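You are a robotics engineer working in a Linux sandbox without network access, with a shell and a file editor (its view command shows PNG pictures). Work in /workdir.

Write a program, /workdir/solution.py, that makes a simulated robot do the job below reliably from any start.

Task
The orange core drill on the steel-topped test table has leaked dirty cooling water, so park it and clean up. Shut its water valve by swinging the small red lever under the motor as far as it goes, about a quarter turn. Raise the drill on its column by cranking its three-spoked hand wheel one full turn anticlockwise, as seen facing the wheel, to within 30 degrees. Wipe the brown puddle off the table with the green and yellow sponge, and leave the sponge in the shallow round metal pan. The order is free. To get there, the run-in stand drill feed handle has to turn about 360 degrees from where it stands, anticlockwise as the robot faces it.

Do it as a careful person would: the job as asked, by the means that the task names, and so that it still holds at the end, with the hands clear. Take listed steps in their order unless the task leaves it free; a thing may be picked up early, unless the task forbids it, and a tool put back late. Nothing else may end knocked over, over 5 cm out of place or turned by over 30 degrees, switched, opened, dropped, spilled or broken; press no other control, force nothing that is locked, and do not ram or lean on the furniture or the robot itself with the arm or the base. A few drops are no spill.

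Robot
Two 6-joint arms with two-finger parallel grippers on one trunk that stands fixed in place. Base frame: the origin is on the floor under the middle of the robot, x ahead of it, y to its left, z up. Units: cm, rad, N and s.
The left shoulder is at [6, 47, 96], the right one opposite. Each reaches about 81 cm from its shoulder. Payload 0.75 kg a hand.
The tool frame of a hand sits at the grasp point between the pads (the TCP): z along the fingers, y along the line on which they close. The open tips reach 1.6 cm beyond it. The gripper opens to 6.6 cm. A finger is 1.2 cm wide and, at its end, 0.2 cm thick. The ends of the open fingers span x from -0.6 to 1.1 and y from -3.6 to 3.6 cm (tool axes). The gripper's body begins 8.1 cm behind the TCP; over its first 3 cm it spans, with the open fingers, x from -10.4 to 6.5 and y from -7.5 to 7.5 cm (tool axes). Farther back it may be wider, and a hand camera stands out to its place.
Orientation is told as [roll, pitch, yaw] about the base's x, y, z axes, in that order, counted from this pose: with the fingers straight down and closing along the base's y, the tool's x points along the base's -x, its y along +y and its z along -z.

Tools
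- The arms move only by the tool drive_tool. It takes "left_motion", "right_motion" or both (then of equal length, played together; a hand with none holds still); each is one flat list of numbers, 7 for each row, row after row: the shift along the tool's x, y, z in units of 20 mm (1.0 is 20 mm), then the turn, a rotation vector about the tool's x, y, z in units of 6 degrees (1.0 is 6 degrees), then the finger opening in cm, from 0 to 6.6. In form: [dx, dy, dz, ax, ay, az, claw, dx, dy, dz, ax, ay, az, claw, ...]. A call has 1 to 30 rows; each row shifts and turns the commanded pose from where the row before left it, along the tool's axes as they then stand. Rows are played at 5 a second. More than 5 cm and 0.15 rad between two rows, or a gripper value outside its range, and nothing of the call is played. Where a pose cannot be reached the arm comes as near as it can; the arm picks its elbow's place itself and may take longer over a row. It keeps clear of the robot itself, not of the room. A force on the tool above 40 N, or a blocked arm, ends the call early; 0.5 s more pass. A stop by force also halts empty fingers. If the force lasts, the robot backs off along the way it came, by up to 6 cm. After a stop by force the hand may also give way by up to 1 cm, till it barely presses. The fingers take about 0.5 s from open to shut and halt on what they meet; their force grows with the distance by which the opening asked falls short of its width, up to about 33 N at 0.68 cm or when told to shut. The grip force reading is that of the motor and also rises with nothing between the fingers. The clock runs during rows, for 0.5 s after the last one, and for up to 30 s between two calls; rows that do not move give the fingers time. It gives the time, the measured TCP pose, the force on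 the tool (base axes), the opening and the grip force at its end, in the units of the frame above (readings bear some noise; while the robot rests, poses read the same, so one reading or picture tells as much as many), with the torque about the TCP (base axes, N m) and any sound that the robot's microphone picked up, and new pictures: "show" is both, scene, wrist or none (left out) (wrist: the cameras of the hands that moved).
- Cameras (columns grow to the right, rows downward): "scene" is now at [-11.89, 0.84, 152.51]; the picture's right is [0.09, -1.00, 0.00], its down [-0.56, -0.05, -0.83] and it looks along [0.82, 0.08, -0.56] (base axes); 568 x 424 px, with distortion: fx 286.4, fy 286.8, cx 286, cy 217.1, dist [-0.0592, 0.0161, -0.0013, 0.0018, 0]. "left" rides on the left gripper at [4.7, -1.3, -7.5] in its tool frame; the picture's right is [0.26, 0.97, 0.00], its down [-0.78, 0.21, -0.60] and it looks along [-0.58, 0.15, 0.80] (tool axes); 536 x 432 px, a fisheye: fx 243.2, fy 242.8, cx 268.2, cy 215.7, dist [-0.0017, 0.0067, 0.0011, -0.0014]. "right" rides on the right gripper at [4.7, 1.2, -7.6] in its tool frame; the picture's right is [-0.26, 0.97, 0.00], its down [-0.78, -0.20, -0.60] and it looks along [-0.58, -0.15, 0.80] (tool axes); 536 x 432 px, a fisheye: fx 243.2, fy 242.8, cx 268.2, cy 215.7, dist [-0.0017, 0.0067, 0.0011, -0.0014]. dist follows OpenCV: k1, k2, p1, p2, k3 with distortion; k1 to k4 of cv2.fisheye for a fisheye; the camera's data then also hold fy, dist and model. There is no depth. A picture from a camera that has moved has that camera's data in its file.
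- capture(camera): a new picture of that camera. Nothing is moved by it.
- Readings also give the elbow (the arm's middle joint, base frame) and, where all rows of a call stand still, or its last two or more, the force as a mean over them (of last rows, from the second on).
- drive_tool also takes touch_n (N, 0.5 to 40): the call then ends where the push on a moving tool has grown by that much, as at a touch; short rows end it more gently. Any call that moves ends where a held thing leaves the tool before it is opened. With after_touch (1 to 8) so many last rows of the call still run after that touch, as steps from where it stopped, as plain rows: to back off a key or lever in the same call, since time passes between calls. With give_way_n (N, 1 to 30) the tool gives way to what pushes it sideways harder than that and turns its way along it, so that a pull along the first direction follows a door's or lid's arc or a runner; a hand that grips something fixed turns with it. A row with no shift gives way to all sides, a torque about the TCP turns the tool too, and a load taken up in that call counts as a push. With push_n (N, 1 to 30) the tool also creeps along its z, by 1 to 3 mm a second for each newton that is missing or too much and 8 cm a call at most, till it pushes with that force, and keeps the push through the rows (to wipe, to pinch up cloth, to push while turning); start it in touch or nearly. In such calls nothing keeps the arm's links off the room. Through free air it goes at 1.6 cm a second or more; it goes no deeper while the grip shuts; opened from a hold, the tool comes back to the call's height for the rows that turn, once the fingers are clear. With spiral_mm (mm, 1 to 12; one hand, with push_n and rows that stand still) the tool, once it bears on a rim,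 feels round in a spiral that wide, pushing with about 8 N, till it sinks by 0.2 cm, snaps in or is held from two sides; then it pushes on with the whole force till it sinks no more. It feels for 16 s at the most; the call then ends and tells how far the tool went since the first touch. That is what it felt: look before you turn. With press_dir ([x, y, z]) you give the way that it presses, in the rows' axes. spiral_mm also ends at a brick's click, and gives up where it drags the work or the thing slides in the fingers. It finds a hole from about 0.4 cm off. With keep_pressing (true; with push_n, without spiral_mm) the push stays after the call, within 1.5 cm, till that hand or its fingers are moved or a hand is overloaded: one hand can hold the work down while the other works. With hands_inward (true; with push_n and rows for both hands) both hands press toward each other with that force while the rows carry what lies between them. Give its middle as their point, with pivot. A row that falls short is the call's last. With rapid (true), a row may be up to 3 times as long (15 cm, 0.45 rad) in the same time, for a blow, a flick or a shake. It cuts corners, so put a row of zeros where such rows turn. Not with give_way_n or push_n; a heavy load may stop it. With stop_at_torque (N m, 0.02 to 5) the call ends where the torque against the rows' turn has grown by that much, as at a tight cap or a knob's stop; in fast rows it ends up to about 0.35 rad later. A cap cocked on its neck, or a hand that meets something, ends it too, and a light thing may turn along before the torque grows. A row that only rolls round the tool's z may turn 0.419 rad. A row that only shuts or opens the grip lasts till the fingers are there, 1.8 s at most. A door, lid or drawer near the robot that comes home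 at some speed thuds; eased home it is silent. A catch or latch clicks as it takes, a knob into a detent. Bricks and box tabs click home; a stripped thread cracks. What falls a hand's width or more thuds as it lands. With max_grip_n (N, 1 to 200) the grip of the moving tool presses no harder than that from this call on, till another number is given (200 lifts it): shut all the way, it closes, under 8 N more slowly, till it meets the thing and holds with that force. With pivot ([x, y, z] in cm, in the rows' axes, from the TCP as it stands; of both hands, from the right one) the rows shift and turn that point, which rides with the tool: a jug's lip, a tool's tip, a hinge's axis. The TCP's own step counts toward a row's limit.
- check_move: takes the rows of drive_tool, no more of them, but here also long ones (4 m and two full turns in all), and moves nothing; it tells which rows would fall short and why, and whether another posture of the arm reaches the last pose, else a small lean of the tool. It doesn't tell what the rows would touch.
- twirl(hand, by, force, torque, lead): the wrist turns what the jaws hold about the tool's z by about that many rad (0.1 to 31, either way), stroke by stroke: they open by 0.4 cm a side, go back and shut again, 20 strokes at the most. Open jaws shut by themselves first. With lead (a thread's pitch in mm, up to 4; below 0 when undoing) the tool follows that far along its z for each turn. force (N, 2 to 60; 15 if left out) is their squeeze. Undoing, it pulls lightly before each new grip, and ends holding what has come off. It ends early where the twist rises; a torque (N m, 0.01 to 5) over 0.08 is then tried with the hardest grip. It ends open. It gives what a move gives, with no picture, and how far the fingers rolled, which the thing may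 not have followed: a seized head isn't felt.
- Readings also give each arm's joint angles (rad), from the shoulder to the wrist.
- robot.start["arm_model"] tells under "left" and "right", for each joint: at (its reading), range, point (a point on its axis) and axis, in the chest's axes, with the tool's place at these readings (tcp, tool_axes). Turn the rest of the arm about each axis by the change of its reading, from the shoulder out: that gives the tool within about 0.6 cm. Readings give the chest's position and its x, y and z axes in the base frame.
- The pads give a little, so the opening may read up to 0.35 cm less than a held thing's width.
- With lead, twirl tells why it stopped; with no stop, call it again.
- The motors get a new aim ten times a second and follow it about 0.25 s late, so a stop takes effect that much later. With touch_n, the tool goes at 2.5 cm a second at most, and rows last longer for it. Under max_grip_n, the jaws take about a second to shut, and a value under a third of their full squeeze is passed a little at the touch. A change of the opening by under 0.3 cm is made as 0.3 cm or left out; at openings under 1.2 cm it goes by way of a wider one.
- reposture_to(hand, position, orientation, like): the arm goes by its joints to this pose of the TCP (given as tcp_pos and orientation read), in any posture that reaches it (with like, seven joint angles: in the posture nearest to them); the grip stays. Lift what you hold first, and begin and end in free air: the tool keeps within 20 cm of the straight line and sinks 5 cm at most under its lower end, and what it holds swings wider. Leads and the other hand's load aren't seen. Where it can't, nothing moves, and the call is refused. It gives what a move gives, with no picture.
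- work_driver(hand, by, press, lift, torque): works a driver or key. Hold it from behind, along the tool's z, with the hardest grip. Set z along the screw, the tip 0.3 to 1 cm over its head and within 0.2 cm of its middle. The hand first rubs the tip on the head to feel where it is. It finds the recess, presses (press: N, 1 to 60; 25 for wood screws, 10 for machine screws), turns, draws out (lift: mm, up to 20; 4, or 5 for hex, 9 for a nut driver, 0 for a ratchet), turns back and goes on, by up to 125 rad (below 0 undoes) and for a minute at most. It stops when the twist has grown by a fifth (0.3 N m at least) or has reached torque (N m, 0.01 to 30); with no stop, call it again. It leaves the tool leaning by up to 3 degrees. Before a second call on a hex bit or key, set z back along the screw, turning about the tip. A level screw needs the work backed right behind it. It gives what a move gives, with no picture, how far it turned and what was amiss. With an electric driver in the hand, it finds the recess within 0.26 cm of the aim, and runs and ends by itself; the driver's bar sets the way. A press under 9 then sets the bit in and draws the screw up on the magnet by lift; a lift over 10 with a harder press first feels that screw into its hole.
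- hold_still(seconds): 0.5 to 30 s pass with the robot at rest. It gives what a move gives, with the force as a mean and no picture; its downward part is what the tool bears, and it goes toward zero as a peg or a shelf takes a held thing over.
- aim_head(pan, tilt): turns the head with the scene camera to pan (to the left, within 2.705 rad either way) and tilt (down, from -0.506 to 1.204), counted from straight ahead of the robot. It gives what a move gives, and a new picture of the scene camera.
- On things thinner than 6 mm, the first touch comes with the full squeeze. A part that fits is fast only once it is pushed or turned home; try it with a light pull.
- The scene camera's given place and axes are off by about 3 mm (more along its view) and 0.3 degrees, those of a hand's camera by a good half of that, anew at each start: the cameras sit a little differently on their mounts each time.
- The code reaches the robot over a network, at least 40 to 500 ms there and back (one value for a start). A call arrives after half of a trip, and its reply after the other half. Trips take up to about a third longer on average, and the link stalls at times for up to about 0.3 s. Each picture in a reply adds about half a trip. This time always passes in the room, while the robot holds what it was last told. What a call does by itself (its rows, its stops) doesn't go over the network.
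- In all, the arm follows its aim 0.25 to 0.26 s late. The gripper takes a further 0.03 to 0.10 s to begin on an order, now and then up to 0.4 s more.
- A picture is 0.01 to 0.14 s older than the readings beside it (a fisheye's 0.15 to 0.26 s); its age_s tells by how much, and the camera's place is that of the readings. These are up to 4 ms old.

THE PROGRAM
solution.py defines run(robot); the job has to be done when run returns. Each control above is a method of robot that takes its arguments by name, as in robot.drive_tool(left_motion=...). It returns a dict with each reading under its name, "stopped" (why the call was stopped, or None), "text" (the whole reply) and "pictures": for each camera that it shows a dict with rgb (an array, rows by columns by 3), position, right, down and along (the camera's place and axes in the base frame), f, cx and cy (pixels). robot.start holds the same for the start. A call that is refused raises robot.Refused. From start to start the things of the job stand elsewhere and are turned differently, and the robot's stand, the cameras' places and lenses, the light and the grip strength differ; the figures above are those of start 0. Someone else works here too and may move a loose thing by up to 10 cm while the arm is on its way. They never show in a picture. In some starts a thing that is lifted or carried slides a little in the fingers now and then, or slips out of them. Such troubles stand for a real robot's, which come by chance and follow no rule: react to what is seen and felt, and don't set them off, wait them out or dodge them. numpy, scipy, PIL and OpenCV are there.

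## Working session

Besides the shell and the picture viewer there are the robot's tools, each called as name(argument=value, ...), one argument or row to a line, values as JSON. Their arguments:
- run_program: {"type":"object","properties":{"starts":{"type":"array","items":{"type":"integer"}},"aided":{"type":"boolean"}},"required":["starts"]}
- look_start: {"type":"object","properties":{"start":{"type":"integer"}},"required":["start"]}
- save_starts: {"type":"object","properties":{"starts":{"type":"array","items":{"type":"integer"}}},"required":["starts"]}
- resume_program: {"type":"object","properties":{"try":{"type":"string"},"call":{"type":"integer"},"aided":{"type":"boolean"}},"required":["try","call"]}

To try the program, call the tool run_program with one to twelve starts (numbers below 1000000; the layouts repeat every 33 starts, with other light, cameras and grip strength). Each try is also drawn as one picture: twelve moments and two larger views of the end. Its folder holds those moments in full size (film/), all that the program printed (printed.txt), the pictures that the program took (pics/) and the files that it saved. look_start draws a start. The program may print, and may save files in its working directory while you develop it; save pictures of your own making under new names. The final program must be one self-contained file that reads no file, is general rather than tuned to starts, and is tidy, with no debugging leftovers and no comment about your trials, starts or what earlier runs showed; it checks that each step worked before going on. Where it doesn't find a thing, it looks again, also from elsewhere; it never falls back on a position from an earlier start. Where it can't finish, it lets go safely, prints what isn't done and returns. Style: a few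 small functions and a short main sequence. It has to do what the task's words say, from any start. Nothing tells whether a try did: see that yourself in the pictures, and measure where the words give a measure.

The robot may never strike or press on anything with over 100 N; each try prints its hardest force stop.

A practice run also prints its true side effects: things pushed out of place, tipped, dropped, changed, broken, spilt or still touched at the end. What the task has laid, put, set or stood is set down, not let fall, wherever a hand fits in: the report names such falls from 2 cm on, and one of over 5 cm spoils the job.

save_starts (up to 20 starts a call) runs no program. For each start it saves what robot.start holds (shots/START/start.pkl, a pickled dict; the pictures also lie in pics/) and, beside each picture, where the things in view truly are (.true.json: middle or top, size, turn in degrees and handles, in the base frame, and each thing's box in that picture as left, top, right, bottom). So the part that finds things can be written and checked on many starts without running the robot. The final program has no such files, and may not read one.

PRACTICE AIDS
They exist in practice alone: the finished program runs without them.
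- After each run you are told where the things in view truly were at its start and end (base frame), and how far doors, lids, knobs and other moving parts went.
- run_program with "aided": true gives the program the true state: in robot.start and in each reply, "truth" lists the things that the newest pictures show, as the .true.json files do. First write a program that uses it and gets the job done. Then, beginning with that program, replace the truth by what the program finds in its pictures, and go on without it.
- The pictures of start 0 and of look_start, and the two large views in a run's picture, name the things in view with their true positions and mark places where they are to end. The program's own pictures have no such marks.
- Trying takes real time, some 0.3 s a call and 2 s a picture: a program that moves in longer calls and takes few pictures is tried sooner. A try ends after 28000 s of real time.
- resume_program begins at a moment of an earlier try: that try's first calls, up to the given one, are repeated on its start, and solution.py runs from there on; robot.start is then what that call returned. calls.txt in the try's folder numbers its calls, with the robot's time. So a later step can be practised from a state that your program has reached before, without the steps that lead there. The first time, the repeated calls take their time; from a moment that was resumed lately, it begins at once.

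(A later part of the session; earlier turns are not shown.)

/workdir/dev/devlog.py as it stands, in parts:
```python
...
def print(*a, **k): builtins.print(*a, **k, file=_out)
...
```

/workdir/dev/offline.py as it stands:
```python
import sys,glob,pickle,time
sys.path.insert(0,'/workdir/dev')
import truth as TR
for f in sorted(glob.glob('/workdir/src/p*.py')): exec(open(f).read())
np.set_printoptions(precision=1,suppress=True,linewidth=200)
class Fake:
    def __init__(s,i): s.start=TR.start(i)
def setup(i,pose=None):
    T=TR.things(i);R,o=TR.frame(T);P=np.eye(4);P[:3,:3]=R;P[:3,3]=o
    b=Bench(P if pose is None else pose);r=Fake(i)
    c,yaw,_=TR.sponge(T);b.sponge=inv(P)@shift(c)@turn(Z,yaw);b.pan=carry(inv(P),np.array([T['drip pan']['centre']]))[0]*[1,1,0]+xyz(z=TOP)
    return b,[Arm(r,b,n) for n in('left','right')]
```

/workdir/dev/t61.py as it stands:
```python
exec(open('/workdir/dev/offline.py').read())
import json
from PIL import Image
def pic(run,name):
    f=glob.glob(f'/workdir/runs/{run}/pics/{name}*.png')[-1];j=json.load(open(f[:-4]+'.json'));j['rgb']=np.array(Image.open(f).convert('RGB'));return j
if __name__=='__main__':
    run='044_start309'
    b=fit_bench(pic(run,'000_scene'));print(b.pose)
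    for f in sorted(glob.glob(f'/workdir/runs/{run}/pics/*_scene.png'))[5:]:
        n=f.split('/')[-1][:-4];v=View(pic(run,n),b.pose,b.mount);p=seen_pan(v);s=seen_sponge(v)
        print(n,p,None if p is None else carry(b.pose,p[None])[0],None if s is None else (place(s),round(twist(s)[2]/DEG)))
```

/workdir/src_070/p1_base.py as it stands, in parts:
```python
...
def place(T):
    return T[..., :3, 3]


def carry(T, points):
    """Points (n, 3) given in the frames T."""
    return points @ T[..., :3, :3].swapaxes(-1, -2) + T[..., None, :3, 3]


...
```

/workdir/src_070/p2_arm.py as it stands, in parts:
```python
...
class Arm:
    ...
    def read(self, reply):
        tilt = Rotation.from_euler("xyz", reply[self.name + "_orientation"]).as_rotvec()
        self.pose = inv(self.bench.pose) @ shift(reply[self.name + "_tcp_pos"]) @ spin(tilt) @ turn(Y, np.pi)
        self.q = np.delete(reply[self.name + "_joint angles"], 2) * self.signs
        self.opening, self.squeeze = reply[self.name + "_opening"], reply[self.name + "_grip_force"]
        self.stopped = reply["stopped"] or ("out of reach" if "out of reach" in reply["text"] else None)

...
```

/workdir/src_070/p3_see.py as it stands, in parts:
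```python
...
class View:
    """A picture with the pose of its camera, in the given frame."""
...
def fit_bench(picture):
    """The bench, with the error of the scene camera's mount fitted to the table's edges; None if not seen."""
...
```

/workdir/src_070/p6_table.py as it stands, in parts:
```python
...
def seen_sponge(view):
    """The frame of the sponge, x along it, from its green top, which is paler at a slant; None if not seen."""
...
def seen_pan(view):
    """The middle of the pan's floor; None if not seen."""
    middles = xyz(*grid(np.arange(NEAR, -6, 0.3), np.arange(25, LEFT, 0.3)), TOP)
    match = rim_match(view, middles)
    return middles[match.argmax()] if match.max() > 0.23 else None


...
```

View /workdir/pics/z655.png

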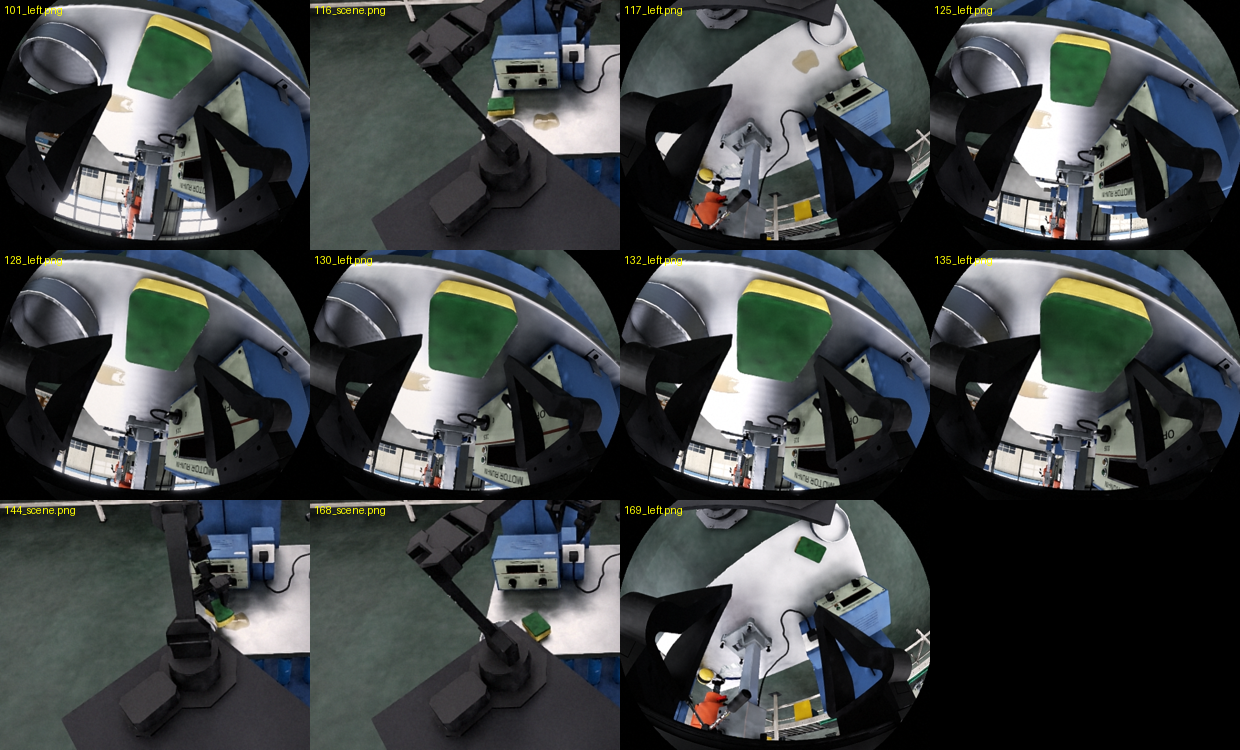

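```bash
cd /workdir; ls runs/072_start655 runs/072_start655/film | tr '\n' ' '; echo; python3 - <<'EOF'
import sys
exec(open('/workdir/dev/t61.py').read().split("if __name__")[0])
run='072_start655'
b=fit_bench(pic(run,'000_scene'))
for n in ('000_left','117_left','169_left','237_left'):
    v=View(pic(run,n),b.pose,np.eye(4))
    p=seen_pan(v); s=seen_sponge(v)
    print(n, None if p is None else carry(b.pose,p[None])[0].round(1), None if s is None else place(b.pose@s).round(1))
for f in ('144_scene','168_scene'):
    print(f, open(f'/workdir/runs/{run}/pics/{f}.json').read()[:0])
EOF
sed -n '128,136p' runs/072_start655/calls.txt; sed -n '85,135p' runs/071_start622/calls.txt | awk '{printf "%s %s; ",$1,substr($4,1,4)}'; echo; ls runs/071_start622/pics/*.png | xargs -n1 basename | tr '\n' ' '
```

```text
runs/072_start655: calls.txt film film.png pics printed.txt solution.py  runs/072_start655/film: 00_0s.png 01_18s.png 02_46s.png 03_63s.png 04_87s.png 05_106s.png 06_143s.png 07_173s.png 08_208s.png 09_239s.png 10_297s.png 11_302s.png 
000_left [15.1 61.9 72. ] [22.  74.7 73.6]
117_left [15.1 61.9 72. ] [22.1 74.6 73.6]
169_left [13.6 62.1 72. ] [25.4 58.3 73.6]
237_left [11.9 62.1 72. ] [11.3 63.4 73.6]
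144_scene 
168_scene 
128 204.2 s drive_tool
129 206.6 s drive_tool
130 207.8 s drive_tool
131 209.0 s drive_tool
132 210.2 s drive_tool
133 211.6 s drive_tool
134 214.2 s drive_tool
135 216.0 s reposture_to
136 217.5 s reposture_to
85 capt; 86 repo; 87 repo; 88 repo; 89 repo; 90 repo; 91 capt; 92 repo; 93 repo; 94 repo; 95 repo; 96 repo; 97 capt; 98 driv; 99 driv; 100 driv; 101 driv; 102 driv; 103 driv; 104 driv; 105 repo; 106 repo; 107 repo; 108 repo; 109 repo; 110 capt; 111 repo; 112 repo; 113 repo; 114 repo; 115 repo; 116 capt; 117 driv; 118 driv; 119 capt; 120 driv; 121 capt; 122 driv; 123 capt; 124 driv; 125 capt; 126 driv; 127 capt; 128 driv; 129 driv; 130 driv; 131 capt; 132 driv; 133 repo; 134 repo; 135 repo; 
000_left.png 000_right.png 000_scene.png 001_scene.png 008_left.png 023_scene.png 030_left.png 045_scene.png 051_left.png 067_scene.png 073_left.png 085_left.png 095_left.png 107_left.png 114_scene.png 121_left.png 136_scene.png 142_left.png 146_left.png 148_left.png 150_left.png 152_left.png 154_left.png 159_left.png 165_scene.png 171_left.png 174_left.png 177_left.png 179_left.png 181_left.png 190_scene.png 211_scene.png 212_left.png 217_scene.png 222_scene.png 230_left.png 237_scene.png 238_left.png 239_scene.png 
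```

View /workdir/runs/072_start655/film.png

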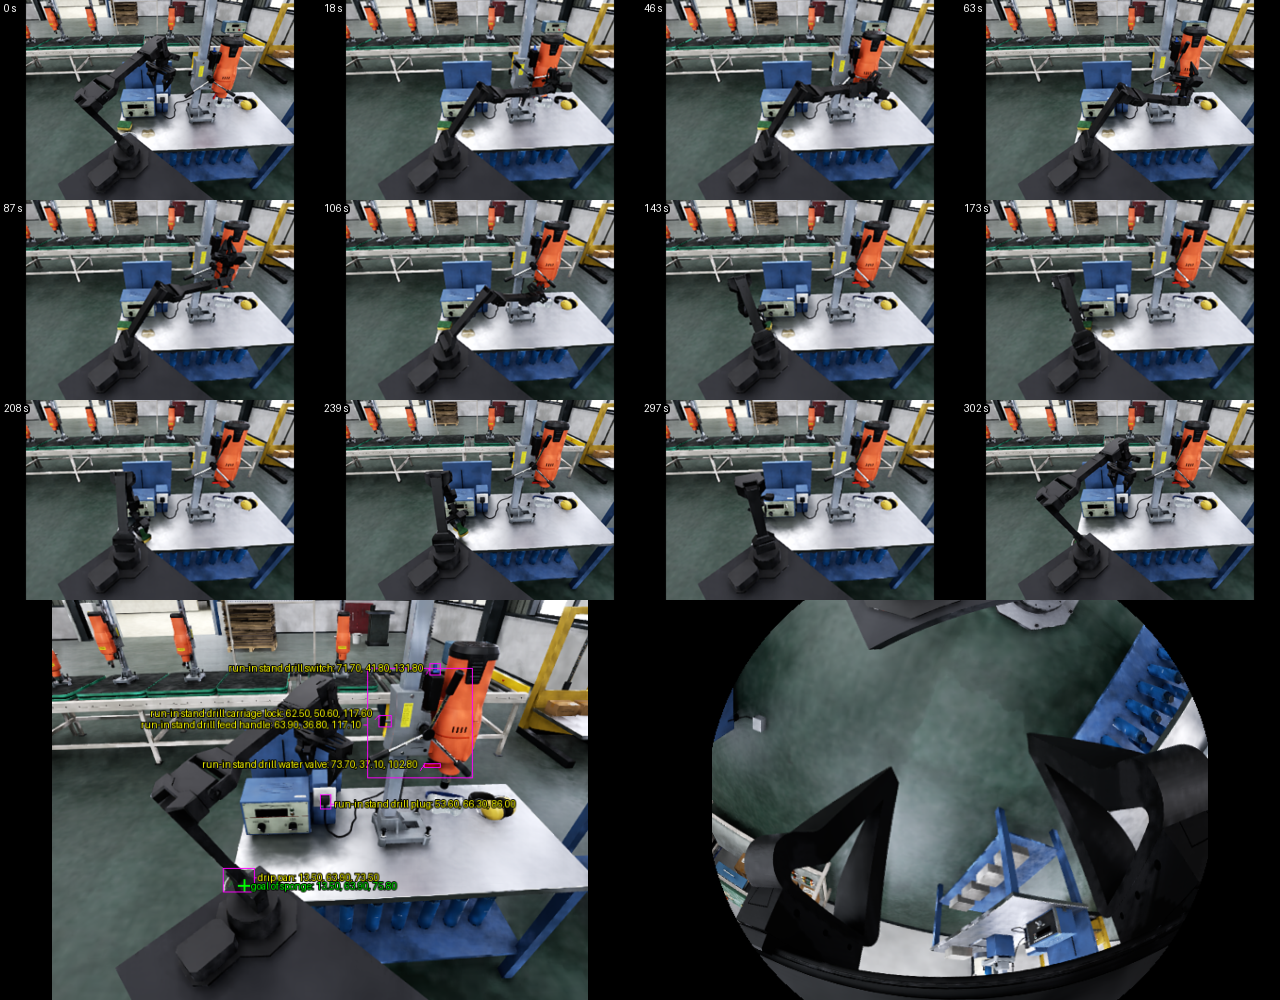

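```bash
cd /workdir; for r in runs/07[012]_*; do cmp -s $r/solution.py solution.py || echo "differs $r"; done; python3 - <<'EOF'
import glob,re
multi=[]
for r in sorted(glob.glob('/workdir/runs/07[012]_*')):
    L=[l.split() for l in open(r+'/calls.txt') if l[0].isdigit()]
    s=''.join({'drive_tool':'d','capture':'c','reposture_to':'r'}.get(l[3],'o') for l in L)
    takes=list(re.finditer(r'cd+cd{1,2}cd{1,2}c(?:dc)*',s))
    if len(takes)!=1:
        multi.append(r[-3:])
        print(r[-3:],len(takes),[s[m.end():m.end()+34] for m in takes[:-1]])
print(len(multi))
EOF
grep -nE "open\(|pickle|truth|import " solution.py
```

```text
604 2 ['dddcdddrrrcrrrcddcdcdcdcddddddddcd']
622 2 ['dddcdrrrrcrrrrrcddcdcdcdcdddddddcd']
655 2 ['dddddddcdddddddddddddddddrrrccrrrc']
3
6:from contextlib import suppress
8:import cv2
9:import numpy as np
10:from scipy.ndimage import map_coordinates, maximum_filter1d
11:from scipy.optimize import least_squares
12:from scipy.spatial.transform import Rotation
```

```bash
cd /workdir; python3 - <<'EOF'
import glob,re
from PIL import Image, ImageDraw
W=Image.new('RGB',(402*3,324*2))
for row,r in enumerate(['/workdir/runs/070_start604','/workdir/runs/071_start622']):
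    L=[l.split() for l in open(r+'/calls.txt') if l[0].isdigit()]
    s=''.join({'drive_tool':'d','capture':'c','reposture_to':'r'}.get(l[3],'o') for l in L)
    m=next(re.finditer(r'cd+cd{1,2}cd{1,2}c(?:dc)*',s))
    k=s[:m.end()].count('c')
    fs=[f for f in sorted(glob.glob(r+'/pics/*.png')) if not f.split('/')[-1].startswith('000')]
    for c,f in enumerate(fs[k-2:k+1]):
        im=Image.open(f).convert('RGB').resize((402,324)); ImageDraw.Draw(im).text((4,4),r[-3:]+' '+f.split('/')[-1],fill=(255,255,0)); W.paste(im,(402*c,324*row))
W.save('pics/zretake.png')
for r in sorted(glob.glob('/workdir/runs/07[012]_*')):
    L=[l.split() for l in open(r+'/calls.txt') if l[0].isdigit()]
    s=''.join({'drive_tool':'d','capture':'c','reposture_to':'r'}.get(l[3],'o') for l in L)
    m=list(re.finditer(r'cd+cd{1,2}cd{1,2}c(?:dc)*',s))[-1]
    tail=re.sub('d+','d',re.sub('r+','r',s[m.end():]))
    if tail!='dcdcccdcdrcc': print(r[-3:],tail)
EOF
```

```text
601 dcdcccdcdcdrcc
602 dcdccdcccdcdrcc
604 dcdccdcccdcdrcc
605 dcdcccdcdrccrcdcr
610 dcdccdcccdcdrcc
612 dcdccdcccdcdcdrcc
619 dcdcccdcdrccrcdcr
620 dcdcccdcdcdcdrcc
622 dcdccdcdcdcdrccc
628 dcdccdcccdcdrcc
632 dcdccdcccdcdrcc
633 dcdcccdcdrccrcdcr
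655 dcdccdcdcdcdrccc
```

View /workdir/pics/zretake.png

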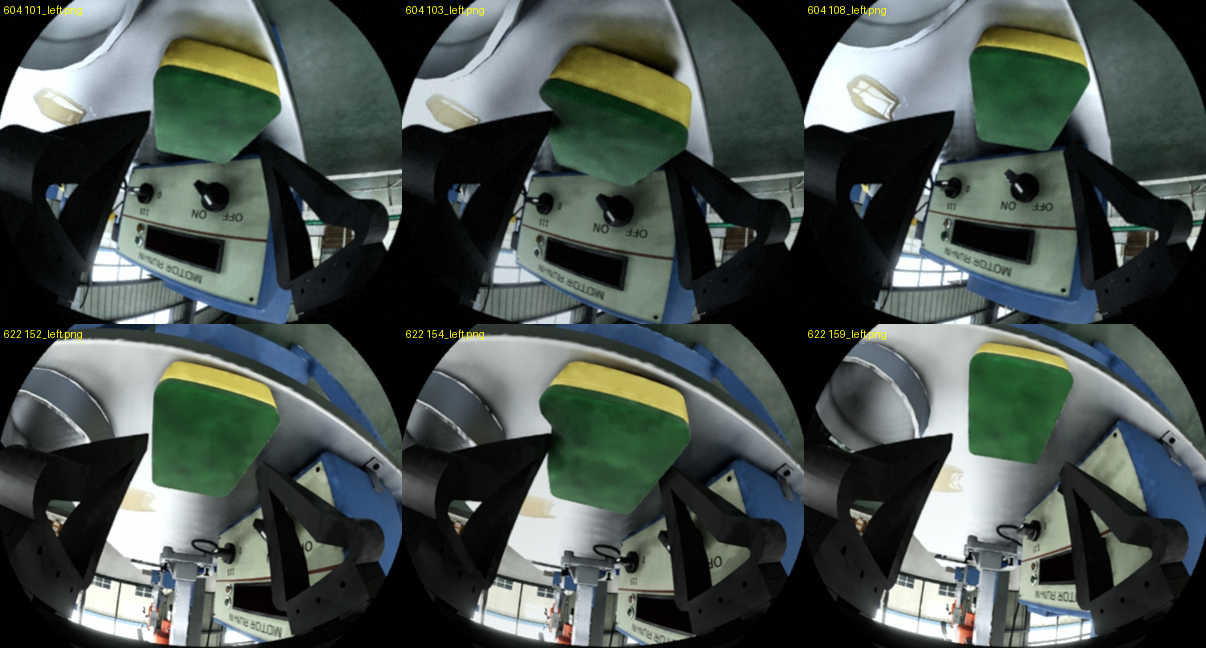

